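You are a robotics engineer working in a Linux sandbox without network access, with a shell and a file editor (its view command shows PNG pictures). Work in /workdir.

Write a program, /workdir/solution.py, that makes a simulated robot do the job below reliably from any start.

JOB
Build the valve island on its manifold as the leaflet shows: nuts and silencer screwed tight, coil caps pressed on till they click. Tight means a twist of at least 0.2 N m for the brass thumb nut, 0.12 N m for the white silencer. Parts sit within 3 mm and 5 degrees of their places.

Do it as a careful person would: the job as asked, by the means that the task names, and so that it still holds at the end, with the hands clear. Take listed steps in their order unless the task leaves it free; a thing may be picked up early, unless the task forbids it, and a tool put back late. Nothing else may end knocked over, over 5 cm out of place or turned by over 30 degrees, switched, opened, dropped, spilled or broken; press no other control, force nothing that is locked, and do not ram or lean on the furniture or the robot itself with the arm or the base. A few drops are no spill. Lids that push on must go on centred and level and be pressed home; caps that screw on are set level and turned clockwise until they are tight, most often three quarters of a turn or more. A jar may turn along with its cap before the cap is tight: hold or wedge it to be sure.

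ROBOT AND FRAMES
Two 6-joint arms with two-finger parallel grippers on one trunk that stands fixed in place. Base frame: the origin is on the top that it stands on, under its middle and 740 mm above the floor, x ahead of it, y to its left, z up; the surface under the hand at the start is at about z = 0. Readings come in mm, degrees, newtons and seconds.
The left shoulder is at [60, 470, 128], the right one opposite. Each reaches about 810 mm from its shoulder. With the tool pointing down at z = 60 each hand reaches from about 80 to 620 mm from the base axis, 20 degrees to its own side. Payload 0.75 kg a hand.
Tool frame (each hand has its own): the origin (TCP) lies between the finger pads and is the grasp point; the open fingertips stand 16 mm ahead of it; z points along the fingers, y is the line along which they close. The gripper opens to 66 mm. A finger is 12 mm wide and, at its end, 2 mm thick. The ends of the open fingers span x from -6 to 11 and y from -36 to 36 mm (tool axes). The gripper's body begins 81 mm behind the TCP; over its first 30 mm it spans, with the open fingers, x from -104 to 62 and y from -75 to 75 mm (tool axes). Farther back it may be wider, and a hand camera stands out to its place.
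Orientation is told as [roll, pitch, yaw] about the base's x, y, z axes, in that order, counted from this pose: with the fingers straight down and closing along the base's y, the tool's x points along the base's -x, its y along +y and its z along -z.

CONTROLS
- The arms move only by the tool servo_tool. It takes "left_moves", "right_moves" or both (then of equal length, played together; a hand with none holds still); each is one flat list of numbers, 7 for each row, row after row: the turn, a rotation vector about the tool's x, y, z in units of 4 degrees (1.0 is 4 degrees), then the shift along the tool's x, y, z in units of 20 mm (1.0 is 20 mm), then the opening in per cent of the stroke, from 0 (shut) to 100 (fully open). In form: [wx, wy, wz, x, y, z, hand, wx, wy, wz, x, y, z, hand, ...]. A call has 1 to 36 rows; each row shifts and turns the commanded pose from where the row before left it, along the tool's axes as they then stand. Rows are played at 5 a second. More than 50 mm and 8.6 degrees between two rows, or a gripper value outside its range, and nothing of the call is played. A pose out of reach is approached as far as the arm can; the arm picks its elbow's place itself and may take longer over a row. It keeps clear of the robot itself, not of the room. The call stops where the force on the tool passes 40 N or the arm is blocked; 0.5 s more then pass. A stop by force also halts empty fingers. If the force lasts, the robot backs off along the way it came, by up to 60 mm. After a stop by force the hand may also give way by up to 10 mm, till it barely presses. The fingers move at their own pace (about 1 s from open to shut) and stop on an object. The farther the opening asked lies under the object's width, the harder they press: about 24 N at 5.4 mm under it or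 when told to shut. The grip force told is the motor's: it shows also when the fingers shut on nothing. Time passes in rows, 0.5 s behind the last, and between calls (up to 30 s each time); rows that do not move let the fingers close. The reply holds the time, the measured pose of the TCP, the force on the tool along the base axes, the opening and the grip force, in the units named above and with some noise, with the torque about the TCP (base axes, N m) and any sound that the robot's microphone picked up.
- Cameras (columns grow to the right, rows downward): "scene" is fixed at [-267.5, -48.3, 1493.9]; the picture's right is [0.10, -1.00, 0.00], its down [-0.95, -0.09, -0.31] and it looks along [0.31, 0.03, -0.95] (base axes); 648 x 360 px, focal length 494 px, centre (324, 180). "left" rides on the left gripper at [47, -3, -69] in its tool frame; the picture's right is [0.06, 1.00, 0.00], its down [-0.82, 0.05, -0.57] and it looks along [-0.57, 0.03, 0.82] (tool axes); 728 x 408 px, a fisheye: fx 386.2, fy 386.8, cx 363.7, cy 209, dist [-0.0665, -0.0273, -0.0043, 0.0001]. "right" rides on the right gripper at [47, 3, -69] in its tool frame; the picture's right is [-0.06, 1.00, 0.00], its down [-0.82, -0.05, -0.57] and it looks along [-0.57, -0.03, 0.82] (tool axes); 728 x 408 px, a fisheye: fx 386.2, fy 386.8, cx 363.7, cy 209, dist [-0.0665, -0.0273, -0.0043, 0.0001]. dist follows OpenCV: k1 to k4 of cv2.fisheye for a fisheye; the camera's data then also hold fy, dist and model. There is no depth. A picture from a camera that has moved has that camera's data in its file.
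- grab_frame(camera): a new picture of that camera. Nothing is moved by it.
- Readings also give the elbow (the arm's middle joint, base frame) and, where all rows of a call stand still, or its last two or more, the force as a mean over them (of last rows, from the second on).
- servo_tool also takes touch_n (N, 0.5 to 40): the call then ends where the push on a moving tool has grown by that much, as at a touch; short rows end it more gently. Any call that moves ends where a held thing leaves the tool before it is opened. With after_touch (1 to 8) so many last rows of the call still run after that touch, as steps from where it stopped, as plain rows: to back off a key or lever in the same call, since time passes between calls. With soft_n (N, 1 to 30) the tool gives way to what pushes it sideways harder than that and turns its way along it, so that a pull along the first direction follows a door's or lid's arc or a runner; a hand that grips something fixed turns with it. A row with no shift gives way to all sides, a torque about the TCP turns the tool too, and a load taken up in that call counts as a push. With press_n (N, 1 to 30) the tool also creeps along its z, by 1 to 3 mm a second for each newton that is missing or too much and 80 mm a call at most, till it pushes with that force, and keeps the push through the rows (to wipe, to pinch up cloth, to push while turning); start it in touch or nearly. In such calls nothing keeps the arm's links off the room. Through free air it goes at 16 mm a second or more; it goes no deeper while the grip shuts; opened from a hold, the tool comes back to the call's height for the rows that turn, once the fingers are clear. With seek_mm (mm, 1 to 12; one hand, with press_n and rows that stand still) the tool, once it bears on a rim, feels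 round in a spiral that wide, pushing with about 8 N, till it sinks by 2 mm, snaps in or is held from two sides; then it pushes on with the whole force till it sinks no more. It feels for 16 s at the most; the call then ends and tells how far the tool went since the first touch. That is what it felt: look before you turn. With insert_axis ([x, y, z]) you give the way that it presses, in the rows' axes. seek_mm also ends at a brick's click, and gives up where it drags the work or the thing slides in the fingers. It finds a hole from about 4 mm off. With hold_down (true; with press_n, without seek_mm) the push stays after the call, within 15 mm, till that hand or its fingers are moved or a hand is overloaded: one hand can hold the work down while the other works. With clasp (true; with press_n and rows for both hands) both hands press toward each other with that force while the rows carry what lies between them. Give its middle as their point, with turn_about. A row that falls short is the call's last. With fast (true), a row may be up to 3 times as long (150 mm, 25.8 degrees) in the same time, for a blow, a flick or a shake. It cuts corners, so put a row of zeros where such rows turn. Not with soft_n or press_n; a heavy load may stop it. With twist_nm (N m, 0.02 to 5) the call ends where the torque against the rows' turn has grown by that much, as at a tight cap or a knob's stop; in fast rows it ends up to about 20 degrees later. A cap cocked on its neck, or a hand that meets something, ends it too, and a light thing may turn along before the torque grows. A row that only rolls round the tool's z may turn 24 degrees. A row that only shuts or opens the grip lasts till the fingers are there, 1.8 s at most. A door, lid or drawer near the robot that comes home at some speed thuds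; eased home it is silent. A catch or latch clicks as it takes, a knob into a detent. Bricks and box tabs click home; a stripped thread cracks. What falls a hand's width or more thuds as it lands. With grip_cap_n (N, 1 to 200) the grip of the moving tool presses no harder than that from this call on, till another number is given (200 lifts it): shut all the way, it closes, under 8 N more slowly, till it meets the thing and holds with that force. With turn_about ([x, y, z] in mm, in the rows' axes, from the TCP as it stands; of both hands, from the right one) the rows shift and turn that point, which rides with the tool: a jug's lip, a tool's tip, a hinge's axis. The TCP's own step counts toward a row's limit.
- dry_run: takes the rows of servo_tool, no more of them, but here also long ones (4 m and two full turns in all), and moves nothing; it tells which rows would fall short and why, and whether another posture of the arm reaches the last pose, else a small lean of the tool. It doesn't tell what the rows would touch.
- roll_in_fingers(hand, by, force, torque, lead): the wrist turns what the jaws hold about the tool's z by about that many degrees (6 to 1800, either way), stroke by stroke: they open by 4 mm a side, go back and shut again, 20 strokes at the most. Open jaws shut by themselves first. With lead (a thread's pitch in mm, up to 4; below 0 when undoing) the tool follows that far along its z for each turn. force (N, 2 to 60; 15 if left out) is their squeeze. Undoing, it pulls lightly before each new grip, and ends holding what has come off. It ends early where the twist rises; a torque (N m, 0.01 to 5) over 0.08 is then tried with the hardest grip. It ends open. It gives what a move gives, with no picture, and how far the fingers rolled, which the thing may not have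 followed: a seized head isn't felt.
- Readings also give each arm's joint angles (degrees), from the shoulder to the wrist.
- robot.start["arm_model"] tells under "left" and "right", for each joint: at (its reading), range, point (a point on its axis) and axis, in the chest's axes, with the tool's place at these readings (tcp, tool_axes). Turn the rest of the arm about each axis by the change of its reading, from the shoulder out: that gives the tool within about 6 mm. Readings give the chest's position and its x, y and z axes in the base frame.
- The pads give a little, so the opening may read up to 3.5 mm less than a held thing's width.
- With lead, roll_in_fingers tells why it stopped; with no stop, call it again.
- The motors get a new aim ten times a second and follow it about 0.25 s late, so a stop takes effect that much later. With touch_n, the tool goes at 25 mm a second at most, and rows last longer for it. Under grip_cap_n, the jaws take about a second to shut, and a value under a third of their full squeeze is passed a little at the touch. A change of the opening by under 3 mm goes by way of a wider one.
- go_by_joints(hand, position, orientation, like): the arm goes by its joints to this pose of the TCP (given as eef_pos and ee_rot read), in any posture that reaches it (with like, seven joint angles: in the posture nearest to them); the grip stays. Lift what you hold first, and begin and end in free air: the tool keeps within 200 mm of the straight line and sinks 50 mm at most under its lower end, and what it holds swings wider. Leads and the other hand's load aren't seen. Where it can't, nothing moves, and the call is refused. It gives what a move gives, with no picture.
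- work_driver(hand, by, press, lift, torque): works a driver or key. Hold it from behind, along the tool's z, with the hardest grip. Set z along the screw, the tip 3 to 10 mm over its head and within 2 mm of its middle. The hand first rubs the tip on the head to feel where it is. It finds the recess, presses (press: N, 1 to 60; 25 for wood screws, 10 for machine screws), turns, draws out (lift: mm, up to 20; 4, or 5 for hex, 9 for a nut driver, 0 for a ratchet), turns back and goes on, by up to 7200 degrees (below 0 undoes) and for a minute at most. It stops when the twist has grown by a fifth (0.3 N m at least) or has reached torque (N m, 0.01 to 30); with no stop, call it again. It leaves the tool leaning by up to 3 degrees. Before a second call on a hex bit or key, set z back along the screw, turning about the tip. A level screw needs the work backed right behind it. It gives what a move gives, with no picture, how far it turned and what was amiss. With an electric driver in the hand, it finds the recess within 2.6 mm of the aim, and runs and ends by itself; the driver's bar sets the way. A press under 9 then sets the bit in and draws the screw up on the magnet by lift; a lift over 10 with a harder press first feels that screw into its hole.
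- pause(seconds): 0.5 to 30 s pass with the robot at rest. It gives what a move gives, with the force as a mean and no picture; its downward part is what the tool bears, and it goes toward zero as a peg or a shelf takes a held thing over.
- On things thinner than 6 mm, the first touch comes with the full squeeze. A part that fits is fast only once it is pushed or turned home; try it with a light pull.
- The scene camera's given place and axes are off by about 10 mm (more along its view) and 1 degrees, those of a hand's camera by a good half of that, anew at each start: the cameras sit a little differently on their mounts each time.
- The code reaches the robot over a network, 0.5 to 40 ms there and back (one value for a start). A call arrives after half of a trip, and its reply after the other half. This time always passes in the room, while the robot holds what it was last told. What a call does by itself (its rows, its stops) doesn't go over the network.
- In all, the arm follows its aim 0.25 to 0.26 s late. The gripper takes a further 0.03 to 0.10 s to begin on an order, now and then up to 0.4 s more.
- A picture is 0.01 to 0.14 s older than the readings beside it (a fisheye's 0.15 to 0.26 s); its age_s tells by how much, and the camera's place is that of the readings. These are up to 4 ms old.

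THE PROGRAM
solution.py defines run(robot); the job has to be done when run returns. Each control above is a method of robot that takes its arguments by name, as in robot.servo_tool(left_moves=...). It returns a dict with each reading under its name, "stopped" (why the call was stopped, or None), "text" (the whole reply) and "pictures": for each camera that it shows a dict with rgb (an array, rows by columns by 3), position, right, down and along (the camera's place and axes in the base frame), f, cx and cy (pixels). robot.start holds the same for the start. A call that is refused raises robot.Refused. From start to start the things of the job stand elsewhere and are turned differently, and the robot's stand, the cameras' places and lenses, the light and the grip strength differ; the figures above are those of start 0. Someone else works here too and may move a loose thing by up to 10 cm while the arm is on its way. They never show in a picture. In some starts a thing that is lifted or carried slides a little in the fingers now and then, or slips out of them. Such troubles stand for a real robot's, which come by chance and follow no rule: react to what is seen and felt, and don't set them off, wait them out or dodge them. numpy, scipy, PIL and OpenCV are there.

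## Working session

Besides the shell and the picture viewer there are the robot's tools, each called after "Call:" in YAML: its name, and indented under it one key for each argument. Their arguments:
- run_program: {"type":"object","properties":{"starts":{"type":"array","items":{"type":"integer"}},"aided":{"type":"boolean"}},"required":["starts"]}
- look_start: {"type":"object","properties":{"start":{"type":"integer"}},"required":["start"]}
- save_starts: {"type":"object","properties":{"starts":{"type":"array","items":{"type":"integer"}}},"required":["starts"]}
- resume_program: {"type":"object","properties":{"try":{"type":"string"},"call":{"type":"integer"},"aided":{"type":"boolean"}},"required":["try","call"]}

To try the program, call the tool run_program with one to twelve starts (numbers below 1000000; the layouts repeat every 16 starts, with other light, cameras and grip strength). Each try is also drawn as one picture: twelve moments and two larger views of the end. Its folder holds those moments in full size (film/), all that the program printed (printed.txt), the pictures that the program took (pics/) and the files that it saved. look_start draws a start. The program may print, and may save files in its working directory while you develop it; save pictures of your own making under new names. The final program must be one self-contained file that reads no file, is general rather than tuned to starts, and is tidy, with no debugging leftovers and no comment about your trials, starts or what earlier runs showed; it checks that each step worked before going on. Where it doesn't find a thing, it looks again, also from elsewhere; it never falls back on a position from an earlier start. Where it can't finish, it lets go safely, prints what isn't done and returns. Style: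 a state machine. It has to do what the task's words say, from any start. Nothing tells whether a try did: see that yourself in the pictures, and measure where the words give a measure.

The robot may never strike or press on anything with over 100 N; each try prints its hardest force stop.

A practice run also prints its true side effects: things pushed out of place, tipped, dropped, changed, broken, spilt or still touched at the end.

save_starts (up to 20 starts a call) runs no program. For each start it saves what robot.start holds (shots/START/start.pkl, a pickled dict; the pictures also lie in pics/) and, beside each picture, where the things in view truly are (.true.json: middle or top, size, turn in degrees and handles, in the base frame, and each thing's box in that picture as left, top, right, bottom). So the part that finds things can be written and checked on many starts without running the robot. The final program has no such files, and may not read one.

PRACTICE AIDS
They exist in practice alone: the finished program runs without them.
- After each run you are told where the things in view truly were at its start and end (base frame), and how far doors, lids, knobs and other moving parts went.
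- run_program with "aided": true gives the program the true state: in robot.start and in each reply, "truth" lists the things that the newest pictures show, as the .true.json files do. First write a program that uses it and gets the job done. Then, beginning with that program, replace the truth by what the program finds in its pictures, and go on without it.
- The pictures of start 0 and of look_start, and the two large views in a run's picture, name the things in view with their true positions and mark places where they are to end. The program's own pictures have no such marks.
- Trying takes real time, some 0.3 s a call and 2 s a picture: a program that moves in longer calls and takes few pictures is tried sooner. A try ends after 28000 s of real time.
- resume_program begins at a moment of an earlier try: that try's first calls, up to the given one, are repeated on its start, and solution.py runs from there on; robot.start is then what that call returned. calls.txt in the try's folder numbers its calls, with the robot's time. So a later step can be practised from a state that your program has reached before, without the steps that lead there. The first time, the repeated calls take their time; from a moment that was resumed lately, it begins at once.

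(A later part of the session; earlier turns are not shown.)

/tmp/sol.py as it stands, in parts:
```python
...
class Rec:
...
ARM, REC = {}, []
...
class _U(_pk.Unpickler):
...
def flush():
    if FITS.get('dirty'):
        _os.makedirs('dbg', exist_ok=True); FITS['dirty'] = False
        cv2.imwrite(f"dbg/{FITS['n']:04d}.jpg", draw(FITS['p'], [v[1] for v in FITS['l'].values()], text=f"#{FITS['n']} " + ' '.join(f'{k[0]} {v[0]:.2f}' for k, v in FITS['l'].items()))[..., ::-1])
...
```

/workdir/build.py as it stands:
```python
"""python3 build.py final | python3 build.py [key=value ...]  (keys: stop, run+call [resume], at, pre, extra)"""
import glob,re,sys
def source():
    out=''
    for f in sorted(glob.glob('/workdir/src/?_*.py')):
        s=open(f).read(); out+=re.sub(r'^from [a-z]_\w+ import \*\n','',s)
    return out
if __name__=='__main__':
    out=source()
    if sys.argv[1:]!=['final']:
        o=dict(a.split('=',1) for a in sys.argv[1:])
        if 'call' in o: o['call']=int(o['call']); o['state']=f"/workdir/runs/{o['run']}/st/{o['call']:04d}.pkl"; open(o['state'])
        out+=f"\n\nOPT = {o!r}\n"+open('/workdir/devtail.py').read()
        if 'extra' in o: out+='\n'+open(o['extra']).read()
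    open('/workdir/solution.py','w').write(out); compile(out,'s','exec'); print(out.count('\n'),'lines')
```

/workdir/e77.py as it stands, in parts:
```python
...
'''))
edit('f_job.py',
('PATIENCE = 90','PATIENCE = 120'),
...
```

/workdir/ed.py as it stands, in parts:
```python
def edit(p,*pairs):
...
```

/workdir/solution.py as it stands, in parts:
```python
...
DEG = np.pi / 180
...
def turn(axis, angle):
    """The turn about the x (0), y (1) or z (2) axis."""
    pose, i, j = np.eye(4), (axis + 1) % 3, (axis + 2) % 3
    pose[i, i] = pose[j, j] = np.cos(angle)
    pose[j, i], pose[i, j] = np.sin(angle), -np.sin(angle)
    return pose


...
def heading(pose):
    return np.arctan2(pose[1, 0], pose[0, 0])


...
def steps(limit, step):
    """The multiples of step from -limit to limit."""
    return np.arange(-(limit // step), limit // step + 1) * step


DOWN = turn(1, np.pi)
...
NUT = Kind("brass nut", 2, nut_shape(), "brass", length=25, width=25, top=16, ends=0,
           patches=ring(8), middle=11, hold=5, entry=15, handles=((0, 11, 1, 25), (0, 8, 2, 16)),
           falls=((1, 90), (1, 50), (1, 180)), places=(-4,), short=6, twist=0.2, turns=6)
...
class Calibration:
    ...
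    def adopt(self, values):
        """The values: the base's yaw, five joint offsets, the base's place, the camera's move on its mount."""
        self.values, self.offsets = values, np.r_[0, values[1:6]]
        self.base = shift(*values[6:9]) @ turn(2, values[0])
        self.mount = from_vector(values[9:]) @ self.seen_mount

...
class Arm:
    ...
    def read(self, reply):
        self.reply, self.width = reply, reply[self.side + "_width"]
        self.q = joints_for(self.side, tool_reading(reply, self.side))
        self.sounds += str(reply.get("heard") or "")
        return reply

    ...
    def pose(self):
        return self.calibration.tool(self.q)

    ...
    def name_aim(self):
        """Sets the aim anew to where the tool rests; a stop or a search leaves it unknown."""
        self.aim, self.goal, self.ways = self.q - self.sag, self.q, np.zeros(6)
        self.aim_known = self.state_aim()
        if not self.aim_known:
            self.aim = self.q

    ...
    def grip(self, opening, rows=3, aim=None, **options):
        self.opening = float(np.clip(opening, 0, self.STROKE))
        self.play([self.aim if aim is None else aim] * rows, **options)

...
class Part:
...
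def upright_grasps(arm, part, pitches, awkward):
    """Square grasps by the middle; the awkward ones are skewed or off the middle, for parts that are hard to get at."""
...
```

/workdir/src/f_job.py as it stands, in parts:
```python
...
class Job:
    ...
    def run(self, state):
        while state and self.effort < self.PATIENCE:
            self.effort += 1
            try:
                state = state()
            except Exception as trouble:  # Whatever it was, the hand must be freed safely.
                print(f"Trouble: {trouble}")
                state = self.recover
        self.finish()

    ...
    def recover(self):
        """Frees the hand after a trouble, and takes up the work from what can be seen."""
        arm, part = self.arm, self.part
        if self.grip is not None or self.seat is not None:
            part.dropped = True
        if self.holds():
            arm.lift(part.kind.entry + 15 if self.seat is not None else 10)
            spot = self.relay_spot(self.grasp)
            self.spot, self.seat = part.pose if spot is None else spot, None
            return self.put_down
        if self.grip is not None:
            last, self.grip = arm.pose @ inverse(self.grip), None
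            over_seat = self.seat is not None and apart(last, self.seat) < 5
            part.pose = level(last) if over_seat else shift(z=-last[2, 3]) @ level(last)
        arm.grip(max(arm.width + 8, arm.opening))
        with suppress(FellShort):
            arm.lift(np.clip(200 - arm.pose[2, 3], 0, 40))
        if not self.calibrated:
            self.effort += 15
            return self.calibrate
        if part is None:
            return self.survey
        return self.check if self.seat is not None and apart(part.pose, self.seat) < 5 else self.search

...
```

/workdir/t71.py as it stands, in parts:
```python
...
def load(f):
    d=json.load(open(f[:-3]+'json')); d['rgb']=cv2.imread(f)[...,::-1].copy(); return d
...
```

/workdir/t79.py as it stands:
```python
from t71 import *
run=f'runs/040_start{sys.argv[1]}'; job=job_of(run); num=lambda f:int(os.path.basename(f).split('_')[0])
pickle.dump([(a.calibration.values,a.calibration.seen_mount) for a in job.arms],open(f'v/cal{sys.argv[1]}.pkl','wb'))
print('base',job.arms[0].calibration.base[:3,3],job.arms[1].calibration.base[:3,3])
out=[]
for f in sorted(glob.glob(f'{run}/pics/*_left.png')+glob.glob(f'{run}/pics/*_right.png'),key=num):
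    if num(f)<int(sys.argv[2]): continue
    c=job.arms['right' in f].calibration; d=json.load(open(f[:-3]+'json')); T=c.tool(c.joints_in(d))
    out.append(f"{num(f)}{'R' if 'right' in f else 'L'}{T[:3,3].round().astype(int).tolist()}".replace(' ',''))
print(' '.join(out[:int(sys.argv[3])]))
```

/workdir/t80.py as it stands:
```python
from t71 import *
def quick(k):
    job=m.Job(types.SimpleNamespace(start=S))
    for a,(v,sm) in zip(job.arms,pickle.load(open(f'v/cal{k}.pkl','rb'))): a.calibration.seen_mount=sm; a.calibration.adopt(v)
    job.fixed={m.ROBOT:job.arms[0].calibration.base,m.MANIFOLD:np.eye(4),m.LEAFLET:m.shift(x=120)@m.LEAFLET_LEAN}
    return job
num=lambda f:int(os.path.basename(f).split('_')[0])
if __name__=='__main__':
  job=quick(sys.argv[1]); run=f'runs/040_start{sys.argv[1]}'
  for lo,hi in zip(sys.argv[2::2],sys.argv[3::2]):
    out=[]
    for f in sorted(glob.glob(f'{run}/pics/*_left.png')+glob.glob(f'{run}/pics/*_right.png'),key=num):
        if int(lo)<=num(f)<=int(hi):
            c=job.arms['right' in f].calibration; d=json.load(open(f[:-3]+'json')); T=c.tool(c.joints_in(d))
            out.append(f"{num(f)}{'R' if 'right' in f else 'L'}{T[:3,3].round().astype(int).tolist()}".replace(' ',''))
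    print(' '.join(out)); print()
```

Call:
run_program:
  starts: [205,214,216,217,218,219,220,221,222,223,224,225]
  aided: false

```text
start 205: the program ran to its end; ended at 2138 s after 1228 calls; force stops 0; side effects: none; picture: runs/041_start205/film.png
truly, at the start (base frame, mm): green seal plate middle [380.0, 339.0, 16.0], turned -90.0 degrees; blue valve middle [237.0, 167.0, 32.0], turned -71.0 degrees; black coil middle [485.0, -412.0, 15.0], turned 3.0 degrees; green seal plate middle [380.0, 283.0, 16.0], turned -90.0 degrees; silver valve middle [101.0, 270.0, 32.0], turned -31.0 degrees; black coil middle [203.0, -373.0, 15.0], turned 112.0 degrees; green seal plate middle [379.0, 233.0, 16.0], turned -91.0 degrees; silver valve middle [527.0, 289.0, 32.0], turned -96.0 degrees; black coil middle [400.0, -142.0, 15.0], turned -59.0 degrees; green seal plate middle [381.0, 185.0, 16.0], turned -87.0 degrees; blue valve middle [237.0, 249.0, 32.0], turned -61.0 degrees; black coil middle [121.0, -271.0, 15.0], turned 81.0 degrees; clamp bar middle [195.0, -55.0, 12.0], turned -90.0 degrees; yellow coil cap middle [296.0, -265.0, 7.0], turned -10.0 degrees; yellow coil cap middle [384.0, -365.0, 7.0], turned 148.0 degrees; yellow coil cap middle [186.0, -261.0, 7.0], turned -43.0 degrees
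truly, at the end (base frame, mm): green seal plate middle [320.0, -127.0, 34.0], turned 90.0 degrees; blue valve middle [320.0, 17.0, 67.0], turned -90.0 degrees; black coil middle [332.0, -127.0, 74.0], turned -90.0 degrees; green seal plate middle [320.0, -79.0, 34.0], turned 90.0 degrees; silver valve middle [320.0, -31.0, 67.0], turned -90.0 degrees; black coil middle [332.0, -78.0, 74.0], turned -90.0 degrees; green seal plate middle [321.0, -32.0, 34.0], turned -90.0 degrees; silver valve middle [320.0, -79.0, 67.0], turned -90.0 degrees; black coil middle [331.0, -31.0, 74.0], turned -90.0 degrees; green seal plate middle [320.0, 17.0, 34.0], turned -91.0 degrees; blue valve middle [320.0, -127.0, 67.0], turned -90.0 degrees; black coil middle [332.0, 16.0, 74.0], turned -90.0 degrees; clamp bar middle [297.0, -54.0, 63.0], turned -90.0 degrees; yellow coil cap middle [337.0, 17.0, 97.0], turned -10.0 degrees; yellow coil cap middle [337.0, -79.0, 97.0], turned 148.0 degrees; yellow coil cap middle [337.0, -31.0, 97.0], turned -43.0 degrees
Trouble: stopped in row 18 (left hand): the held thing left the tool; the commanded pose is now the measured one
Trouble: stopped in row 11 (right hand): the held thing left the tool; the commanded pose is now the measured one
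Trouble: stopped in row 2 (right hand): the held thing left the tool; the commanded pose is now the measured one
Trouble: stopped in row 2 (right hand): the held thing left the tool; the commanded pose is now the measured one
Trouble: the right arm has no free way
The valve island is built.

start 214: the program ran to its end; ended at 1669 s after 963 calls; force stops 0; side effects: none; picture: runs/041_start214/film.png
truly, at the start (base frame, mm): green seal plate middle [430.0, 432.0, 16.0], turned -90.0 degrees; blue valve middle [239.0, 354.0, 32.0], turned 56.0 degrees; black coil middle [367.0, -173.0, 15.0], turned -109.0 degrees; green seal plate middle [430.0, 383.0, 16.0], turned -90.0 degrees; silver valve middle [267.0, 442.0, 32.0], turned -9.0 degrees; black coil middle [438.0, -212.0, 15.0], turned -14.0 degrees; green seal plate middle [430.0, 327.0, 16.0], turned -90.0 degrees; silver valve middle [466.0, 172.0, 32.0], turned -18.0 degrees; black coil middle [313.0, -281.0, 15.0], turned 6.0 degrees; green seal plate middle [430.0, 271.0, 16.0], turned -90.0 degrees; blue valve middle [329.0, 293.0, 32.0], turned 105.0 degrees; black coil middle [128.0, -366.0, 15.0], turned 90.0 degrees; clamp bar middle [236.0, 63.0, 12.0], turned -90.0 degrees; yellow coil cap middle [391.0, -357.0, 7.0], turned -106.0 degrees; yellow coil cap middle [240.0, -320.0, 7.0], turned -110.0 degrees; yellow coil cap middle [450.0, 67.0, 7.0], turned -26.0 degrees
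truly, at the end (base frame, mm): green seal plate middle [370.0, -28.0, 34.0], turned -90.0 degrees; blue valve middle [370.0, -27.0, 67.0], turned -90.0 degrees; black coil middle [382.0, 117.0, 74.0], turned -90.0 degrees; green seal plate middle [370.0, 20.0, 34.0], turned -90.0 degrees; silver valve middle [370.0, 21.0, 67.0], turned -90.0 degrees; black coil middle [382.0, 68.0, 74.0], turned -90.0 degrees; silver valve middle [370.0, 69.0, 67.0], turned -90.0 degrees; black coil middle [382.0, 21.0, 74.0], turned -90.0 degrees; green seal plate middle [370.0, 117.0, 34.0], turned -90.0 degrees; blue valve middle [370.0, 117.0, 67.0], turned -90.0 degrees; black coil middle [380.0, -28.0, 74.0], turned -93.0 degrees; clamp bar middle [349.0, 45.0, 63.0], turned -90.0 degrees; yellow coil cap middle [387.0, -27.0, 97.0], turned -137.0 degrees; yellow coil cap middle [387.0, 21.0, 97.0], turned -80.0 degrees; yellow coil cap middle [387.0, 117.0, 97.0], turned 154.0 degrees; yellow coil cap middle [387.0, 69.0, 97.0], turned -84.0 degrees
Trouble: the brass nut has tipped in the fingers
The valve island is built.

start 216: the program ran to its end; ended at 1462 s after 832 calls; force stops 0; side effects: none; picture: runs/041_start216/film.png
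truly, at the start (base frame, mm): green seal plate middle [430.0, 339.0, 16.0], turned -90.0 degrees; blue valve middle [174.0, 102.0, 32.0], turned -72.0 degrees; black coil middle [536.0, -526.0, 15.0], turned -20.0 degrees; green seal plate middle [430.0, 283.0, 16.0], turned -90.0 degrees; silver valve middle [340.0, 240.0, 32.0], turned 146.0 degrees; black coil middle [500.0, -390.0, 15.0], turned 58.0 degrees; green seal plate middle [429.0, 216.0, 16.0], turned -89.0 degrees; silver valve middle [342.0, 328.0, 32.0], turned -167.0 degrees; black coil middle [308.0, -199.0, 15.0], turned -151.0 degrees; green seal plate middle [430.0, 171.0, 16.0], turned -90.0 degrees; blue valve middle [242.0, 413.0, 32.0], turned -91.0 degrees; black coil middle [179.0, -123.0, 15.0], turned -74.0 degrees; clamp bar middle [257.0, -38.0, 12.0], turned -89.0 degrees; yellow coil cap middle [436.0, -88.0, 7.0], turned -48.0 degrees; yellow coil cap middle [466.0, -199.0, 7.0], turned 177.0 degrees; yellow coil cap middle [452.0, -250.0, 7.0], turned 117.0 degrees
truly, at the end (base frame, mm): green seal plate middle [370.0, -128.0, 34.0], turned -90.0 degrees; blue valve middle [370.0, 17.0, 67.0], turned -90.0 degrees; black coil middle [382.0, -79.0, 74.0], turned -90.0 degrees; green seal plate middle [370.0, -79.0, 34.0], turned -90.0 degrees; silver valve middle [370.0, -31.0, 67.0], turned -90.0 degrees; black coil middle [381.0, -31.0, 74.0], turned -94.0 degrees; green seal plate middle [370.0, -31.0, 34.0], turned -90.0 degrees; silver valve middle [370.0, -79.0, 67.0], turned -90.0 degrees; black coil middle [381.0, -127.0, 74.0], turned -90.0 degrees; green seal plate middle [370.0, 17.0, 34.0], turned -90.0 degrees; blue valve middle [370.0, -127.0, 67.0], turned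 -90.0 degrees; black coil middle [382.0, 17.0, 74.0], turned -89.0 degrees; clamp bar middle [349.0, -54.0, 63.0], turned 90.0 degrees; yellow coil cap middle [387.0, -79.0, 97.0], turned 132.0 degrees; yellow coil cap middle [387.0, 17.0, 97.0], turned 147.0 degrees; yellow coil cap middle [387.0, -31.0, 97.0], turned 87.0 degrees
The valve island is built.

start 217: the program ran to its end; ended at 1817 s after 999 calls; force stops 0; side effects: none; picture: runs/041_start217/film.png
truly, at the start (base frame, mm): green seal plate middle [430.0, 439.0, 16.0], turned -90.0 degrees; blue valve middle [278.0, 309.0, 32.0], turned 174.0 degrees; black coil middle [195.0, -291.0, 15.0], turned -173.0 degrees; green seal plate middle [430.0, 375.0, 16.0], turned -91.0 degrees; silver valve middle [311.0, 478.0, 32.0], turned -133.0 degrees; black coil middle [184.0, -93.0, 15.0], turned 147.0 degrees; green seal plate middle [430.0, 327.0, 16.0], turned -90.0 degrees; silver valve middle [178.0, 162.0, 32.0], turned 115.0 degrees; black coil middle [354.0, -167.0, 15.0], turned -176.0 degrees; green seal plate middle [430.0, 271.0, 16.0], turned -90.0 degrees; blue valve middle [145.0, 258.0, 32.0], turned -5.0 degrees; black coil middle [547.0, -259.0, 15.0], turned 13.0 degrees; clamp bar middle [299.0, -33.0, 4.0], turned -83.0 degrees; yellow coil cap middle [489.0, -408.0, 7.0], turned -12.0 degrees; yellow coil cap middle [562.0, -335.0, 7.0], turned -68.0 degrees; yellow coil cap middle [315.0, 156.0, 7.0], turned -127.0 degrees
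truly, at the end (base frame, mm): green seal plate middle [371.0, -27.0, 34.0], turned -90.0 degrees; blue valve middle [370.0, 117.0, 67.0], turned -90.0 degrees; black coil middle [382.0, -26.0, 74.0], turned -91.0 degrees; green seal plate middle [371.0, 21.0, 34.0], turned -90.0 degrees; silver valve middle [370.0, 21.0, 67.0], turned -90.0 degrees; black coil middle [383.0, 117.0, 74.0], turned -91.0 degrees; silver valve middle [370.0, 69.0, 67.0], turned -90.0 degrees; black coil middle [382.0, 70.0, 74.0], turned -92.0 degrees; green seal plate middle [370.0, 117.0, 34.0], turned -90.0 degrees; blue valve middle [370.0, -27.0, 67.0], turned -90.0 degrees; black coil middle [383.0, 20.0, 74.0], turned -90.0 degrees; clamp bar middle [347.0, 46.0, 63.0], turned 90.0 degrees; yellow coil cap middle [387.0, 21.0, 97.0], turned 18.0 degrees; yellow coil cap middle [387.0, 69.0, 97.0], turned -57.0 degrees; yellow coil cap middle [387.0, -27.0, 97.0], turned -127.0 degrees; yellow coil cap middle [387.0, 117.0, 97.0], turned -60.0 degrees
The valve island is built.

start 218: the program ran to its end; ended at 1686 s after 984 calls; force stops 0; side effects: none; picture: runs/041_start218/film.png
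truly, at the start (base frame, mm): green seal plate middle [330.0, 339.0, 16.0], turned -90.0 degrees; blue valve middle [90.0, 267.0, 32.0], turned 148.0 degrees; black coil middle [341.0, -164.0, 15.0], turned -92.0 degrees; green seal plate middle [330.0, 283.0, 16.0], turned -90.0 degrees; silver valve middle [171.0, 350.0, 32.0], turned -178.0 degrees; black coil middle [280.0, -441.0, 15.0], turned -12.0 degrees; green seal plate middle [331.0, 230.0, 16.0], turned -87.0 degrees; silver valve middle [351.0, 84.0, 32.0], turned 161.0 degrees; black coil middle [2.0, -301.0, 15.0], turned 88.0 degrees; green seal plate middle [330.0, 171.0, 16.0], turned -90.0 degrees; blue valve middle [232.0, 386.0, 32.0], turned -31.0 degrees; black coil middle [211.0, -399.0, 15.0], turned 35.0 degrees; clamp bar middle [141.0, -53.0, 12.0], turned -88.0 degrees; yellow coil cap middle [77.0, -129.0, 7.0], turned 138.0 degrees; yellow coil cap middle [297.0, -346.0, 7.0], turned 171.0 degrees; yellow coil cap middle [196.0, -184.0, 7.0], turned -78.0 degrees
truly, at the end (base frame, mm): green seal plate middle [270.0, -128.0, 34.0], turned 90.0 degrees; blue valve middle [270.0, 17.0, 67.0], turned -90.0 degrees; black coil middle [281.0, 16.0, 74.0], turned -90.0 degrees; silver valve middle [270.0, -79.0, 67.0], turned -90.0 degrees; black coil middle [282.0, -78.0, 74.0], turned -90.0 degrees; green seal plate middle [270.0, -30.0, 34.0], turned -90.0 degrees; silver valve middle [270.0, -31.0, 67.0], turned -90.0 degrees; black coil middle [282.0, -31.0, 74.0], turned -90.0 degrees; blue valve middle [270.0, -127.0, 67.0], turned -90.0 degrees; black coil middle [282.0, -127.0, 74.0], turned -91.0 degrees; clamp bar middle [248.0, -56.0, 63.0], turned -90.0 degrees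; yellow coil cap middle [287.0, -31.0, 97.0], turned 160.0 degrees; yellow coil cap middle [287.0, -79.0, 97.0], turned 171.0 degrees; yellow coil cap middle [287.0, 17.0, 97.0], turned -78.0 degrees; yellow coil cap middle [287.0, -127.0, 97.0], turned 27.0 degrees; brass thumb nut middle [248.0, 65.0, 74.0], turned 80.0 degrees
Trouble: the fingers missed the seal plate
The valve island is built.

start 219: the program ran to its end; ended at 1449 s after 829 calls; force stops 0; side effects: none; picture: runs/041_start219/film.png
truly, at the start (base frame, mm): green seal plate middle [430.0, 339.0, 16.0], turned -90.0 degrees; blue valve middle [330.0, 382.0, 32.0], turned 84.0 degrees; black coil middle [275.0, -358.0, 15.0], turned 158.0 degrees; green seal plate middle [430.0, 283.0, 16.0], turned -90.0 degrees; silver valve middle [457.0, 50.0, 32.0], turned -70.0 degrees; black coil middle [449.0, -171.0, 15.0], turned 118.0 degrees; green seal plate middle [430.0, 227.0, 16.0], turned -90.0 degrees; silver valve middle [277.0, 261.0, 32.0], turned 69.0 degrees; black coil middle [403.0, -300.0, 15.0], turned 119.0 degrees; green seal plate middle [430.0, 171.0, 16.0], turned -90.0 degrees; blue valve middle [578.0, 220.0, 32.0], turned -102.0 degrees; black coil middle [543.0, -510.0, 15.0], turned -31.0 degrees; clamp bar middle [281.0, -129.0, 6.0], turned -72.0 degrees; yellow coil cap middle [323.0, -470.0, 7.0], turned -88.0 degrees; yellow coil cap middle [351.0, -401.0, 7.0], turned 151.0 degrees; yellow coil cap middle [104.0, -267.0, 7.0], turned 135.0 degrees
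truly, at the end (base frame, mm): green seal plate middle [371.0, -126.0, 34.0], turned -90.0 degrees; blue valve middle [370.0, 17.0, 67.0], turned -90.0 degrees; black coil middle [382.0, -79.0, 74.0], turned -90.0 degrees; green seal plate middle [371.0, -79.0, 34.0], turned -90.0 degrees; silver valve middle [370.0, -31.0, 67.0], turned -90.0 degrees; black coil middle [382.0, -30.0, 74.0], turned -90.0 degrees; silver valve middle [370.0, -79.0, 67.0], turned -90.0 degrees; black coil middle [382.0, 17.0, 74.0], turned -90.0 degrees; blue valve middle [370.0, -127.0, 67.0], turned -90.0 degrees; black coil middle [382.0, -126.0, 74.0], turned -90.0 degrees; clamp bar middle [348.0, -54.0, 63.0], turned 90.0 degrees; yellow coil cap middle [387.0, -79.0, 97.0], turned 151.0 degrees; yellow coil cap middle [387.0, -31.0, 97.0], turned 135.0 degrees; yellow coil cap middle [387.0, 17.0, 97.0], turned 44.0 degrees; brass thumb nut middle [348.0, 65.0, 74.0], turned 156.0 degrees; brass thumb nut middle [348.0, -175.0, 74.0], turned -146.0 degrees
The valve island is built.

start 220: the program ran to its end; ended at 1699 s after 963 calls; force stops 0; side effects: none; picture: runs/041_start220/film.png
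truly, at the start (base frame, mm): green seal plate middle [430.0, 439.0, 16.0], turned -90.0 degrees; blue valve middle [266.0, 210.0, 32.0], turned 164.0 degrees; black coil middle [286.0, -281.0, 15.0], turned -72.0 degrees; green seal plate middle [430.0, 383.0, 16.0], turned -90.0 degrees; silver valve middle [201.0, 400.0, 32.0], turned -85.0 degrees; black coil middle [463.0, -216.0, 15.0], turned 114.0 degrees; green seal plate middle [430.0, 327.0, 16.0], turned -90.0 degrees; silver valve middle [462.0, 172.0, 32.0], turned 162.0 degrees; black coil middle [327.0, -356.0, 15.0], turned 67.0 degrees; green seal plate middle [432.0, 274.0, 16.0], turned -89.0 degrees; blue valve middle [571.0, 341.0, 32.0], turned 115.0 degrees; black coil middle [288.0, -181.0, 15.0], turned -115.0 degrees; clamp bar middle [201.0, 60.0, 4.0], turned -82.0 degrees; yellow coil cap middle [390.0, -358.0, 7.0], turned -15.0 degrees; yellow coil cap middle [451.0, 38.0, 7.0], turned -16.0 degrees; yellow coil cap middle [484.0, -270.0, 7.0], turned 129.0 degrees
truly, at the end (base frame, mm): green seal plate middle [370.0, -27.0, 34.0], turned -90.0 degrees; blue valve middle [369.0, 117.0, 67.0], turned -90.0 degrees; black coil middle [381.0, -27.0, 74.0], turned -90.0 degrees; green seal plate middle [371.0, 21.0, 34.0], turned -90.0 degrees; silver valve middle [370.0, 21.0, 67.0], turned -90.0 degrees; black coil middle [382.0, 69.0, 74.0], turned -90.0 degrees; silver valve middle [370.0, 69.0, 67.0], turned -90.0 degrees; black coil middle [382.0, 21.0, 74.0], turned -91.0 degrees; green seal plate middle [370.0, 118.0, 34.0], turned -90.0 degrees; blue valve middle [370.0, -27.0, 67.0], turned -90.0 degrees; black coil middle [381.0, 118.0, 74.0], turned -89.0 degrees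; clamp bar middle [347.0, 46.0, 63.0], turned 90.0 degrees; yellow coil cap middle [387.0, 21.0, 97.0], turned 16.0 degrees; yellow coil cap middle [386.0, 118.0, 97.0], turned 136.0 degrees; yellow coil cap middle [387.0, 69.0, 97.0], turned 128.0 degrees; yellow coil cap middle [387.0, -27.0, 97.0], turned 167.0 degrees
The valve island is built.

start 221: the program ran to its end; ended at 1614 s after 877 calls; force stops 0; side effects: none; picture: runs/041_start221/film.png
truly, at the start (base frame, mm): green seal plate middle [380.0, 339.0, 16.0], turned -90.0 degrees; blue valve middle [237.0, 167.0, 32.0], turned -71.0 degrees; black coil middle [485.0, -412.0, 15.0], turned 3.0 degrees; green seal plate middle [380.0, 283.0, 16.0], turned -90.0 degrees; silver valve middle [101.0, 270.0, 32.0], turned -31.0 degrees; black coil middle [203.0, -373.0, 15.0], turned 112.0 degrees; green seal plate middle [379.0, 233.0, 16.0], turned -91.0 degrees; silver valve middle [527.0, 289.0, 32.0], turned -96.0 degrees; black coil middle [400.0, -142.0, 15.0], turned -59.0 degrees; green seal plate middle [381.0, 185.0, 16.0], turned -87.0 degrees; blue valve middle [237.0, 249.0, 32.0], turned -61.0 degrees; black coil middle [121.0, -271.0, 15.0], turned 81.0 degrees; clamp bar middle [195.0, -55.0, 12.0], turned -90.0 degrees; yellow coil cap middle [296.0, -265.0, 7.0], turned -10.0 degrees; yellow coil cap middle [384.0, -365.0, 7.0], turned 148.0 degrees; yellow coil cap middle [186.0, -261.0, 7.0], turned -43.0 degrees
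truly, at the end (base frame, mm): green seal plate middle [169.0, 2.0, 6.0], turned 175.0 degrees; blue valve middle [237.0, 167.0, 32.0], turned -71.0 degrees; black coil middle [485.0, -412.0, 15.0], turned 3.0 degrees; green seal plate middle [320.0, -79.0, 34.0], turned 90.0 degrees; silver valve middle [101.0, 270.0, 32.0], turned -31.0 degrees; black coil middle [203.0, -373.0, 15.0], turned 112.0 degrees; green seal plate middle [321.0, -32.0, 34.0], turned -90.0 degrees; black coil middle [400.0, -142.0, 15.0], turned -59.0 degrees; green seal plate middle [320.0, 16.0, 34.0], turned -90.0 degrees; blue valve middle [237.0, 249.0, 32.0], turned -61.0 degrees; black coil middle [121.0, -271.0, 15.0], turned 81.0 degrees; clamp bar middle [195.0, -53.0, 12.0], turned -90.0 degrees; yellow coil cap middle [296.0, -265.0, 7.0], turned -10.0 degrees; yellow coil cap middle [384.0, -365.0, 7.0], turned 148.0 degrees; yellow coil cap middle [186.0, -261.0, 7.0], turned -43.0 degrees; yellow coil cap middle [475.0, -474.0, 7.0], turned -43.0 degrees
Trouble: stopped in row 6 (right hand): the held thing left the tool; the commanded pose is now the measured one
Not done: seal plate, blue valve, silver valve, silver valve, blue valve, clamp bar, brass nut, brass nut, silencer, coil, coil, coil, coil, coil cap, coil cap, coil cap, coil cap

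start 222: the program ran to its end; ended at 2432 s after 1772 calls; force stops 0; side effects: none; picture: runs/041_start222/film.png
truly, at the start (base frame, mm): green seal plate middle [380.0, 339.0, 16.0], turned -90.0 degrees; blue valve middle [104.0, 317.0, 32.0], turned -158.0 degrees; black coil middle [114.0, 78.0, 15.0], turned 135.0 degrees; green seal plate middle [379.0, 280.0, 16.0], turned -91.0 degrees; silver valve middle [563.0, 333.0, 32.0], turned -7.0 degrees; black coil middle [412.0, -549.0, 15.0], turned -143.0 degrees; green seal plate middle [380.0, 227.0, 16.0], turned -90.0 degrees; silver valve middle [242.0, 276.0, 32.0], turned 144.0 degrees; black coil middle [511.0, -369.0, 15.0], turned -142.0 degrees; green seal plate middle [379.0, 170.0, 16.0], turned -90.0 degrees; blue valve middle [183.0, 172.0, 32.0], turned 37.0 degrees; black coil middle [322.0, -322.0, 15.0], turned 171.0 degrees; clamp bar middle [234.0, -50.0, 4.0], turned -85.0 degrees; yellow coil cap middle [44.0, -203.0, 7.0], turned 108.0 degrees; yellow coil cap middle [240.0, -351.0, 7.0], turned -120.0 degrees; yellow coil cap middle [390.0, -365.0, 7.0], turned 3.0 degrees
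truly, at the end (base frame, mm): green seal plate middle [320.0, -127.0, 34.0], turned -90.0 degrees; blue valve middle [320.0, -127.0, 67.0], turned -91.0 degrees; black coil middle [331.0, -128.0, 74.0], turned -90.0 degrees; green seal plate middle [320.0, -79.0, 34.0], turned -90.0 degrees; silver valve middle [320.0, -79.0, 67.0], turned -90.0 degrees; black coil middle [332.0, -30.0, 74.0], turned -90.0 degrees; silver valve middle [320.0, -31.0, 67.0], turned -90.0 degrees; black coil middle [332.0, -79.0, 74.0], turned -90.0 degrees; blue valve middle [320.0, 17.0, 67.0], turned -90.0 degrees; black coil middle [332.0, 18.0, 74.0], turned -90.0 degrees; clamp bar middle [298.0, -55.0, 63.0], turned 90.0 degrees; yellow coil cap middle [337.0, -127.0, 97.0], turned 108.0 degrees; yellow coil cap middle [337.0, -31.0, 97.0], turned -120.0 degrees; yellow coil cap middle [337.0, -79.0, 97.0], turned 4.0 degrees; yellow coil cap middle [337.0, 17.0, 97.0], turned 141.0 degrees; brass thumb nut middle [298.0, -175.0, 74.0], turned 6.0 degrees
Trouble: the blue valve has left the fingers
Trouble: the fingers cannot get down beside the blue valve
Trouble: the fingers cannot get down beside the blue valve
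Trouble: the fingers cannot get down beside the blue valve
Trouble: the coil does not go on
Trouble: no coil can be taken
Trouble: no coil can be taken
The valve island is built.

start 223: the program ran to its end; ended at 1497 s after 857 calls; force stops 0; side effects: none; picture: runs/041_start223/film.png
truly, at the start (base frame, mm): green seal plate middle [430.0, 339.0, 16.0], turned -90.0 degrees; blue valve middle [342.0, 457.0, 32.0], turned 116.0 degrees; black coil middle [356.0, -262.0, 15.0], turned -146.0 degrees; green seal plate middle [430.0, 283.0, 16.0], turned -90.0 degrees; silver valve middle [291.0, 177.0, 32.0], turned 14.0 degrees; black coil middle [87.0, -194.0, 15.0], turned -109.0 degrees; green seal plate middle [430.0, 229.0, 16.0], turned -92.0 degrees; silver valve middle [592.0, 196.0, 32.0], turned -144.0 degrees; black coil middle [217.0, -482.0, 15.0], turned -137.0 degrees; green seal plate middle [430.0, 171.0, 16.0], turned -90.0 degrees; blue valve middle [292.0, 263.0, 32.0], turned -83.0 degrees; black coil middle [537.0, -409.0, 15.0], turned -113.0 degrees; clamp bar middle [224.0, -57.0, 9.0], turned -81.0 degrees; yellow coil cap middle [303.0, -309.0, 7.0], turned 56.0 degrees; yellow coil cap middle [377.0, -530.0, 7.0], turned -61.0 degrees; yellow coil cap middle [383.0, -354.0, 7.0], turned -138.0 degrees
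truly, at the end (base frame, mm): green seal plate middle [371.0, -126.0, 34.0], turned 90.0 degrees; blue valve middle [370.0, -127.0, 67.0], turned -90.0 degrees; black coil middle [382.0, 16.0, 74.0], turned -90.0 degrees; green seal plate middle [371.0, -79.0, 34.0], turned 90.0 degrees; silver valve middle [370.0, -31.0, 67.0], turned -90.0 degrees; black coil middle [382.0, -31.0, 74.0], turned -90.0 degrees; green seal plate middle [369.0, -31.0, 34.0], turned -90.0 degrees; silver valve middle [370.0, -79.0, 67.0], turned -90.0 degrees; black coil middle [382.0, -126.0, 74.0], turned -90.0 degrees; blue valve middle [370.0, 17.0, 67.0], turned -90.0 degrees; black coil middle [382.0, -78.0, 74.0], turned -90.0 degrees; clamp bar middle [349.0, -54.0, 63.0], turned -90.0 degrees; yellow coil cap middle [387.0, 17.0, 97.0], turned 89.0 degrees; yellow coil cap middle [387.0, -79.0, 97.0], turned -61.0 degrees; yellow coil cap middle [387.0, -31.0, 97.0], turned -138.0 degrees; yellow coil cap middle [387.0, -127.0, 97.0], turned 63.0 degrees
Trouble: stopped in row 1 (left hand): the held thing left the tool; the commanded pose is now the measured one
The valve island is built.

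start 224: the program ran to its end; ended at 1075 s after 713 calls; force stops 59, the hardest at 55 N; side effects: vi nut0 is still touched; picture: runs/041_start224/film.png
truly, at the start (base frame, mm): green seal plate middle [330.0, 339.0, 16.0], turned -90.0 degrees; blue valve middle [70.0, 313.0, 32.0], turned 109.0 degrees; black coil middle [291.0, -343.0, 15.0], turned 10.0 degrees; green seal plate middle [330.0, 283.0, 16.0], turned -90.0 degrees; silver valve middle [227.0, 413.0, 32.0], turned 80.0 degrees; black coil middle [493.0, -496.0, 15.0], turned -58.0 degrees; green seal plate middle [330.0, 227.0, 16.0], turned -90.0 degrees; silver valve middle [442.0, 239.0, 32.0], turned -48.0 degrees; black coil middle [389.0, -185.0, 15.0], turned -174.0 degrees; green seal plate middle [330.0, 171.0, 16.0], turned -90.0 degrees; blue valve middle [174.0, 288.0, 32.0], turned -130.0 degrees; black coil middle [339.0, -256.0, 15.0], turned 134.0 degrees; clamp bar middle [140.0, -10.0, 10.0], turned -112.0 degrees; yellow coil cap middle [44.0, -281.0, 7.0], turned -60.0 degrees; yellow coil cap middle [479.0, -297.0, 7.0], turned -78.0 degrees; yellow coil cap middle [204.0, -302.0, 7.0], turned 70.0 degrees
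truly, at the end (base frame, mm): green seal plate middle [270.0, -127.0, 34.0], turned -90.0 degrees; blue valve middle [270.0, -127.0, 67.0], turned -90.0 degrees; black coil middle [291.0, -343.0, 15.0], turned 10.0 degrees; green seal plate middle [270.0, -79.0, 34.0], turned -90.0 degrees; silver valve middle [270.0, -79.0, 67.0], turned -90.0 degrees; black coil middle [493.0, -496.0, 15.0], turned -58.0 degrees; green seal plate middle [269.0, -31.0, 34.0], turned -90.0 degrees; silver valve middle [270.0, -31.0, 67.0], turned -90.0 degrees; black coil middle [389.0, -185.0, 15.0], turned -174.0 degrees; blue valve middle [270.0, 17.0, 67.0], turned -90.0 degrees; black coil middle [339.0, -256.0, 15.0], turned 134.0 degrees; clamp bar middle [249.0, -56.0, 63.0], turned -90.0 degrees; yellow coil cap middle [44.0, -281.0, 7.0], turned -60.0 degrees; yellow coil cap middle [479.0, -297.0, 7.0], turned -78.0 degrees; yellow coil cap middle [204.0, -302.0, 7.0], turned 70.0 degrees; yellow coil cap middle [374.0, -506.0, 7.0], turned -50.0 degrees
e is now the measured one
Trouble: stopped in row 8 (right hand): the force on the tool passed its limit at 46 N (the readings are from after the stop); the commanded pose is now the measured one
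Trouble: stopped in row 3 (right hand): the force on the tool passed its limit at 43 N (the readings are from after the stop); the commanded pose is now the measured one
Trouble: stopped in row 9 (right hand): the force on the tool passed its limit at 48 N (the readings are from after the stop); the commanded pose is now the measured one
Trouble: stopped in row 8 (right hand): the force on the tool passed its limit at 47 N (the readings are from after the stop); the commanded pose is now the measured one
Trouble: stopped in row 8 (right hand): the force on the tool passed its limit at 46 N (the readings are from after the stop); the commanded pose is now the measured one
Trouble: stopped in row 8 (right hand): the force on the tool passed its limit at 45 N (the readings are from after the stop); the commanded pose is now the measured one
Trouble: stopped in row 9 (right hand): the force on the tool passed its limit at 47 N (the readings are from after the stop); the commanded pose is now the measured one
Trouble: stopped in row 8 (right hand): the force on the tool passed its limit at 50 N (the readings are from after the stop); the commanded pose is now the measured one
Trouble: stopped in row 2 (right hand): the force on the tool passed its limit at 43 N (the readings are from after the stop); the commanded pose is now the measured one
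Trouble: stopped in row 9 (right hand): the force on the tool passed its limit at 44 N (the readings are from after the stop); the commanded pose is now the measured one
Trouble: stopped in row 3 (right hand): the force on the tool passed its limit at 42 N (the readings are from after the stop); the commanded pose is now the measured one
Trouble: stopped in row 2 (right hand): the force on the tool passed its limit at 43 N (the readings are from after the stop); the commanded pose is now the measured one
Trouble: stopped in row 9 (right hand): the force on the tool passed its limit at 43 N (the readings are from after the stop); the commanded pose is now the measured one
Trouble: stopped in row 8 (right hand): the force on the tool passed its limit at 45 N (the readings are from after the stop); the commanded pose is now the measured one
Not done: brass nut, silencer, coil, coil, coil, coil, coil cap, coil cap, coil cap, coil cap

start 225: the program ran to its end; ended at 2402 s after 1226 calls; force stops 1, the hardest at 40 N; side effects: vi nut1 on the floor; picture: runs/041_start225/film.png
truly, at the start (base frame, mm): green seal plate middle [430.0, 339.0, 16.0], turned -90.0 degrees; blue valve middle [264.0, 356.0, 32.0], turned 154.0 degrees; black coil middle [277.0, -204.0, 15.0], turned 93.0 degrees; green seal plate middle [430.0, 283.0, 16.0], turned -90.0 degrees; silver valve middle [266.0, 248.0, 32.0], turned -13.0 degrees; black coil middle [302.0, -155.0, 15.0], turned 81.0 degrees; green seal plate middle [430.0, 227.0, 16.0], turned -90.0 degrees; silver valve middle [451.0, -25.0, 32.0], turned -92.0 degrees; black coil middle [204.0, -296.0, 15.0], turned 175.0 degrees; green seal plate middle [429.0, 169.0, 16.0], turned -96.0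 degrees; blue valve middle [551.0, 291.0, 32.0], turned 122.0 degrees; black coil middle [260.0, -390.0, 15.0], turned -68.0 degrees; clamp bar middle [213.0, -17.0, 4.0], turned -91.0 degrees; yellow coil cap middle [121.0, 7.0, 7.0], turned 137.0 degrees; yellow coil cap middle [164.0, -101.0, 7.0], turned -174.0 degrees; yellow coil cap middle [387.0, -354.0, 7.0], turned 4.0 degrees
truly, at the end (base frame, mm): green seal plate middle [371.0, -126.0, 34.0], turned -90.0 degrees; blue valve middle [371.0, -127.0, 67.0], turned -90.0 degrees; black coil middle [277.0, -204.0, 15.0], turned 93.0 degrees; green seal plate middle [370.0, -79.0, 34.0], turned -90.0 degrees; silver valve middle [370.0, -30.0, 67.0], turned -90.0 degrees; black coil middle [302.0, -155.0, 15.0], turned 81.0 degrees; silver valve middle [371.0, -79.0, 67.0], turned -90.0 degrees; black coil middle [204.0, -296.0, 15.0], turned 175.0 degrees; green seal plate middle [370.0, 17.0, 34.0], turned -90.0 degrees; blue valve middle [370.0, 18.0, 67.0], turned -90.0 degrees; black coil middle [260.0, -390.0, 15.0], turned -68.0 degrees; clamp bar middle [348.0, -55.0, 63.0], turned -90.0 degrees; yellow coil cap middle [121.0, 7.0, 7.0], turned 137.0 degrees; yellow coil cap middle [164.0, -101.0, 7.0], turned -174.0 degrees; yellow coil cap middle [387.0, -354.0, 7.0], turned 4.0 degrees; yellow coil cap middle [462.0, -248.0, 7.0], turned -168.0 degrees
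Trouble: stopped in row 18 (left hand): the held thing left the tool; the commanded pose is now the measured one
Trouble: stopped in row 1 (left hand): the held thing left the tool; the commanded pose is now the measured one
Trouble: stopped in row 14 (left hand): the held thing left the tool; the commanded pose is now the measured one
The brass nut does not sit on its seat.
Trouble: the fingers missed the brass nut
Trouble: the fingers cannot get down beside the brass nut
Trouble: the fingers cannot get down beside the brass nut
Trouble: the fingers cannot get down beside the brass nut
Trouble: the fingers cannot get down beside the brass nut
Trouble: the fingers cannot get down beside the brass nut
Trouble: the fingers cannot get down beside the brass nut
Trouble: stopped in row 1 (left hand): the force on the tool passed its limit at 40 N (the readings are from after the stop); the commanded pose is now the measured one
Trouble: the fingers cannot get down beside the brass nut
Not done: brass nut, brass nut, silencer, coil, coil, coil, coil, coil cap, coil cap, coil cap, coil cap
```

```bash
cd /workdir; export OMP_NUM_THREADS=1 OPENBLAS_NUM_THREADS=1; (nice -n 15 python3 measure.py runs/041_start21[6789] runs/041_start22[023] runs/041_start205 runs/041_start214 > v/m041.txt 2>&1 &); sed 's/; the commanded.*//; s/(the readings.*//' runs/041_start224/printed.txt | head -8; sed -i 's/040_start/041_start/' t79.py t80.py; python3 t79.py 224 480 30 & python3 t79.py 225 480 26; wait; awk '$1>=520 && $1<=600{printf "%s:%s:%s ",$1,$2,substr($4,1,2)}' runs/041_start224/calls.txt; ls runs/041_start224/pics/*.png | sed 's/.*\///' | sort -n | tail -6 | tr '\n' ' '
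```

```text
Trouble: the brass nut has tipped in the fingers
Trouble: stopped in row 3 (right hand): the force on the tool passed its limit at 55 N 
Trouble: stopped in row 2 (right hand): the force on the tool passed its limit at 48 N 
Trouble: stopped in row 3 (right hand): the force on the tool passed its limit at 51 N 
Trouble: stopped in row 2 (right hand): the force on the tool passed its limit at 48 N 
Trouble: stopped in row 2 (right hand): the force on the tool passed its limit at 50 N 
Trouble: stopped in row 9 (right hand): the force on the tool passed its limit at 44 N 
Trouble: stopped in row 2 (right hand): the force on the tool passed its limit at 40 N 
base [-364.79   54.14   -1.7 ] [-365.7    55.38   -0.3 ]
480L[-250,125,217] 483L[-246,134,217] 489R[-262,126,66] 493R[-226,129,71] 497R[-258,129,73] 510R[7,-73,84] 518R[5,-72,91] 521R[-65,-113,105] 525R[-185,34,113] 529R[-129,44,114] 532R[-157,14,57] 541R[-21,0,111] 553R[-22,0,96] 557R[88,-42,66] 568R[-200,58,51] 579L[-224,56,66] 593L[-25,122,158] 596L[-86,78,132] 599L[-52,189,135] 602L[21,163,229] 605L[-69,88,230] 609L[-129,144,289] 612L[-40,231,284] 615L[60,251,73] 618L[22,201,75] 621L[41,220,132]
base [-269.1    55.28   -0.53] [-258.11   53.2     0.39]
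516L[-21,123,114] 522R[-145,-300,64] 531R[-20,-121,112] 536R[-14,-120,104] 539R[2,-116,78] 542R[-74,-173,55] 547R[-74,-174,55] 552R[-75,-173,55] 557R[-75,-174,55] 563R[-76,-173,56] 571R[-76,-174,55] 576R[-73,-173,55] 584R[-74,-174,55] 589R[-75,-174,56] 594R[-75,-174,56] 599R[-74,-173,56] 605R[-76,-174,55] 613R[-74,-173,55] 643R[-74,-173,56] 648R[-74,-175,56] 659R[-74,-174,55] 670R[-75,-174,56] 675R[-75,-173,56] 690R[-74,-174,57] 704R[-73,-173,56] 725R[-74,-174,56] 748R[-76,-174,56] 756R[-75,-174,56] 761R[-75,-173,56]
520:833.2:se 521:833.9:go 522:835.0:se 523:837.5:se 524:837.5:gr 525:838.5:se 526:839.2:go 527:840.3:se 528:843.1:se 529:843.8:go 530:844.9:se 531:847.4:se 532:847.4:gr 533:848.4:se 534:849.1:go 535:850.2:se 536:852.7:se 537:852.7:gr 538:853.7:se 539:854.4:go 540:855.5:se 541:858.0:se 542:858.0:gr 543:859.1:se 544:859.9:go 545:861.0:se 546:863.4:se 547:863.4:gr 548:864.4:se 549:865.1:go 550:866.2:se 551:868.7:se 552:868.7:gr 553:869.9:se 554:870.6:go 555:871.7:se 556:874.4:se 557:875.1:go 558:876.2:se 559:878.5:se 560:878.5:gr 561:879.3:se 562:880.0:go 563:881.1:se 564:883.9:se 565:884.6:go 566:885.7:se 567:888.2:se 568:888.9:go 569:890.0:se 570:892.6:se 571:893.3:go 572:894.4:se 573:896.8:se 574:897.5:go 575:898.6:se 576:901.2:se 577:901.9:go 578:903.0:se 579:905.6:se 580:906.3:go 581:907.4:se 582:909.8:se 583:910.5:go 584:911.6:se 585:914.1:se 586:914.8:go 587:915.9:se 588:918.2:se 589:918.2:gr 590:919.0:se 591:919.7:go 592:920.8:se 593:923.3:se 594:923.3:gr 595:924.2:se 596:924.9:go 597:926.0:se 598:928.6:se 599:929.3:go 600:930.4:se 690_right.png 704_right.png 725_right.png 748_right.png 756_right.png 761_right.png 
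```

View /workdir/runs/041_start224/film.png

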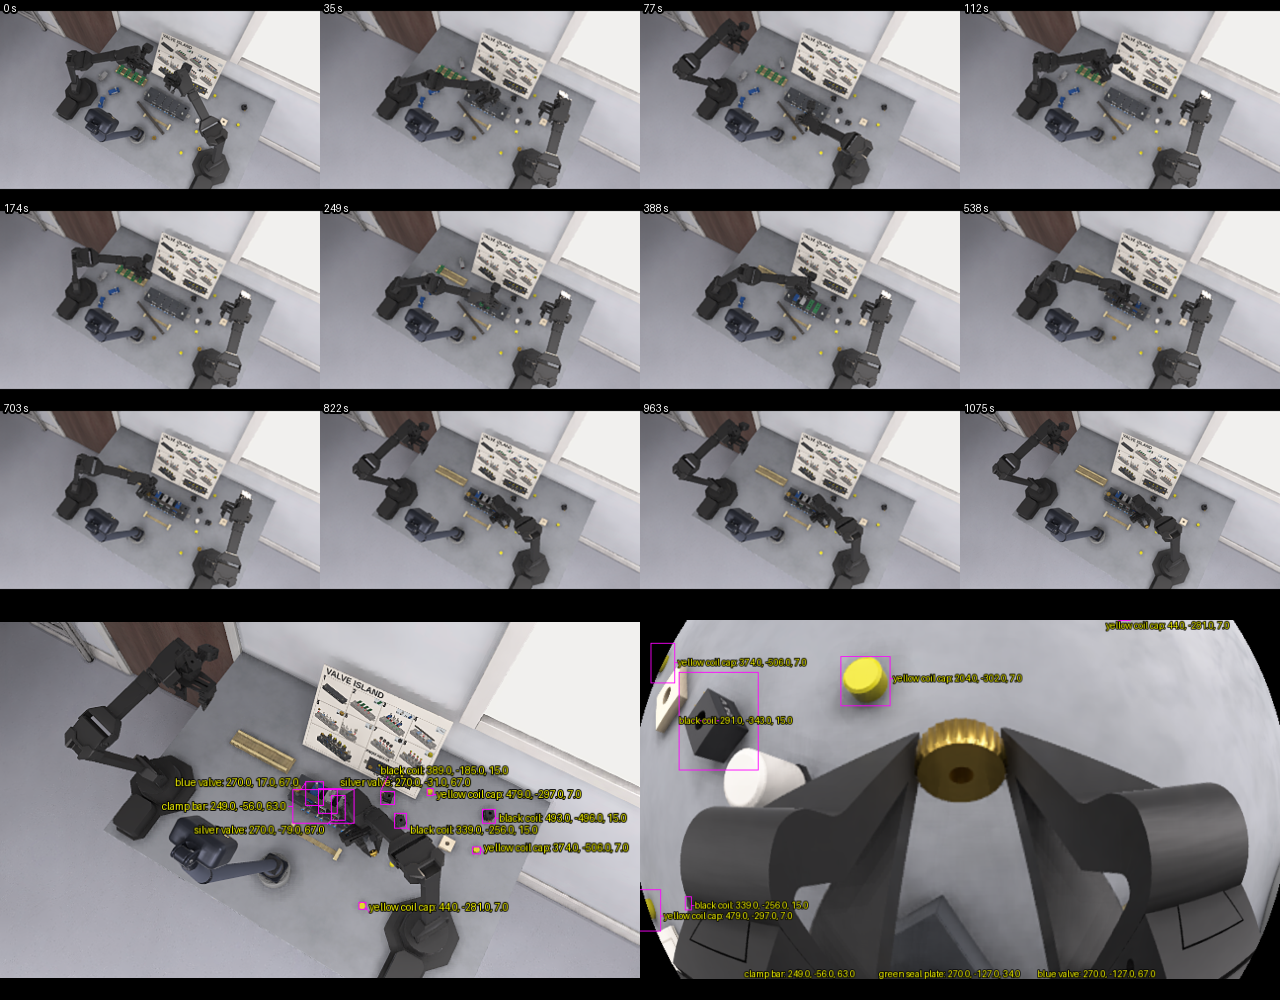

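```bash
cd /workdir; export OMP_NUM_THREADS=1 OPENBLAS_NUM_THREADS=1; python3 - <<'E'
from ed import edit
edit('f_job.py',
('''                state = self.recover
''','''                self.effort += 25 * ("the force" in str(trouble))  # What blocks the hand is not pushed at for long.
                state = self.recover
'''),
('''            self.spot, self.seat = part.pose if spot is None else spot, None
''','''            # The spot has room for the hand as it took the part, however that has tipped since.
            self.spot, self.seat, self.grip = part.pose if spot is None else spot, None, self.grasp.grip
'''))
E
python3 build.py final; cp solution.py old/final_042.py; awk 'length>120' solution.py | wc -l
cat > x_224.py <<'E'
import glob as _g
def run(robot):
    rec = Rec(robot, 0); REC[:] = [rec]; QUIET[0] += 1
    job = _U(open('/workdir/v/job192.pkl', 'rb')).load(); QUIET[0] -= 1
    for a, (v, sm) in zip(job.arms, _pk.load(open('/workdir/v/cal224.pkl', 'rb'))):
        a.calibration.seen_mount = sm; a.calibration.adopt(v); ARM[a.side] = a
    reply = rec.pause(seconds=0.5); arm = job.arm = job.arms[1]
    for a in job.arms: a.read(reply); a.opening = a.width
    job.calibrated = True; arm.opening = 0.0; job.seat = job.steps[0][1]
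    job.part = Part(NUT, job.first); job.parts.append(job.part)
    job.grasp = next(g for g in upright_grasps(arm, job.part, (0,), False) if abs(heading(g.grip @ DOWN)) < .01 and g.grip[0, 2] < -.2)
    job.grip = turn(1, 30 * DEG) @ job.grasp.grip
    arm.name_aim()
    try:
        state = job.recover
        for _ in range(3): state = state()
        print('part', job.part and job.part.pose.round(2))
    except Exception: print(_tb.format_exc()[-400:])
    flush()
E
python3 build.py extra=x_224.py; grep grab_frame runs/041_start224/calls.txt | awk '$1>465&&$1<500{printf "%s ",$1}'; awk '$1>=478&&$1<=496{printf "%s:%s:%s ",$1,$2,substr($4,1,2)}' runs/041_start224/calls.txt; echo; cat v/m041.txt
```

```text
2134 lines
0
2276 lines
466 472 481 485 488 491 496 478:769.8:se 479:771.5:se 480:776.5:se 481:776.5:gr 482:779.0:se 483:781.3:se 484:782.4:se 485:782.4:gr 486:794.6:se 487:795.3:go 488:795.3:gr 489:797.3:se 490:801.0:se 491:801.0:gr 492:802.1:se 493:802.8:go 494:803.9:se 495:806.4:se 496:806.4:gr 
start216 nutL [-0.2  0.6 -1.1] tilt 1.1 s0.72 v6 | nutR [-0.2  0.5 -0.3] tilt 0.5 s0.80 v6 | sil [-0.4  0.4  1.1] tilt 0.3 s0.64 v6
start217 nutL [-0.1  0.  -0.8] tilt 1.6 s0.70 v6 | nutR [ 0.9  0.3 -0.6] tilt 0.6 s0.67 v6 | sil [0.2 1.  2.2] tilt 0.5 s0.52 v6
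start218 nutL [-0.5 -0.3 -0.6] tilt 1.3 s0.86 v6 | nutR [-0.4  0.1  0.1] tilt 0.2 s0.95 v6 | sil [-0.1 -0.   1.8] tilt 0.4 s0.85 v6
start219 nutL [-0.6 -1.1  0.5] tilt 1.5 s0.62 v6 | nutR [-0.6 -0.2 -0.8] tilt 0.4 s0.78 v6 | sil [-0.2 -0.3  0.8] tilt 0.6 s0.60 v6
start220 nutL [ 0.3 -0.5 -0.6] tilt 1.7 s0.81 v6 | nutR [ 0.4  1.1 -0. ] tilt 0.7 s0.83 v6 | sil [0.  0.8 1.7] tilt 0.3 s0.72 v6
```

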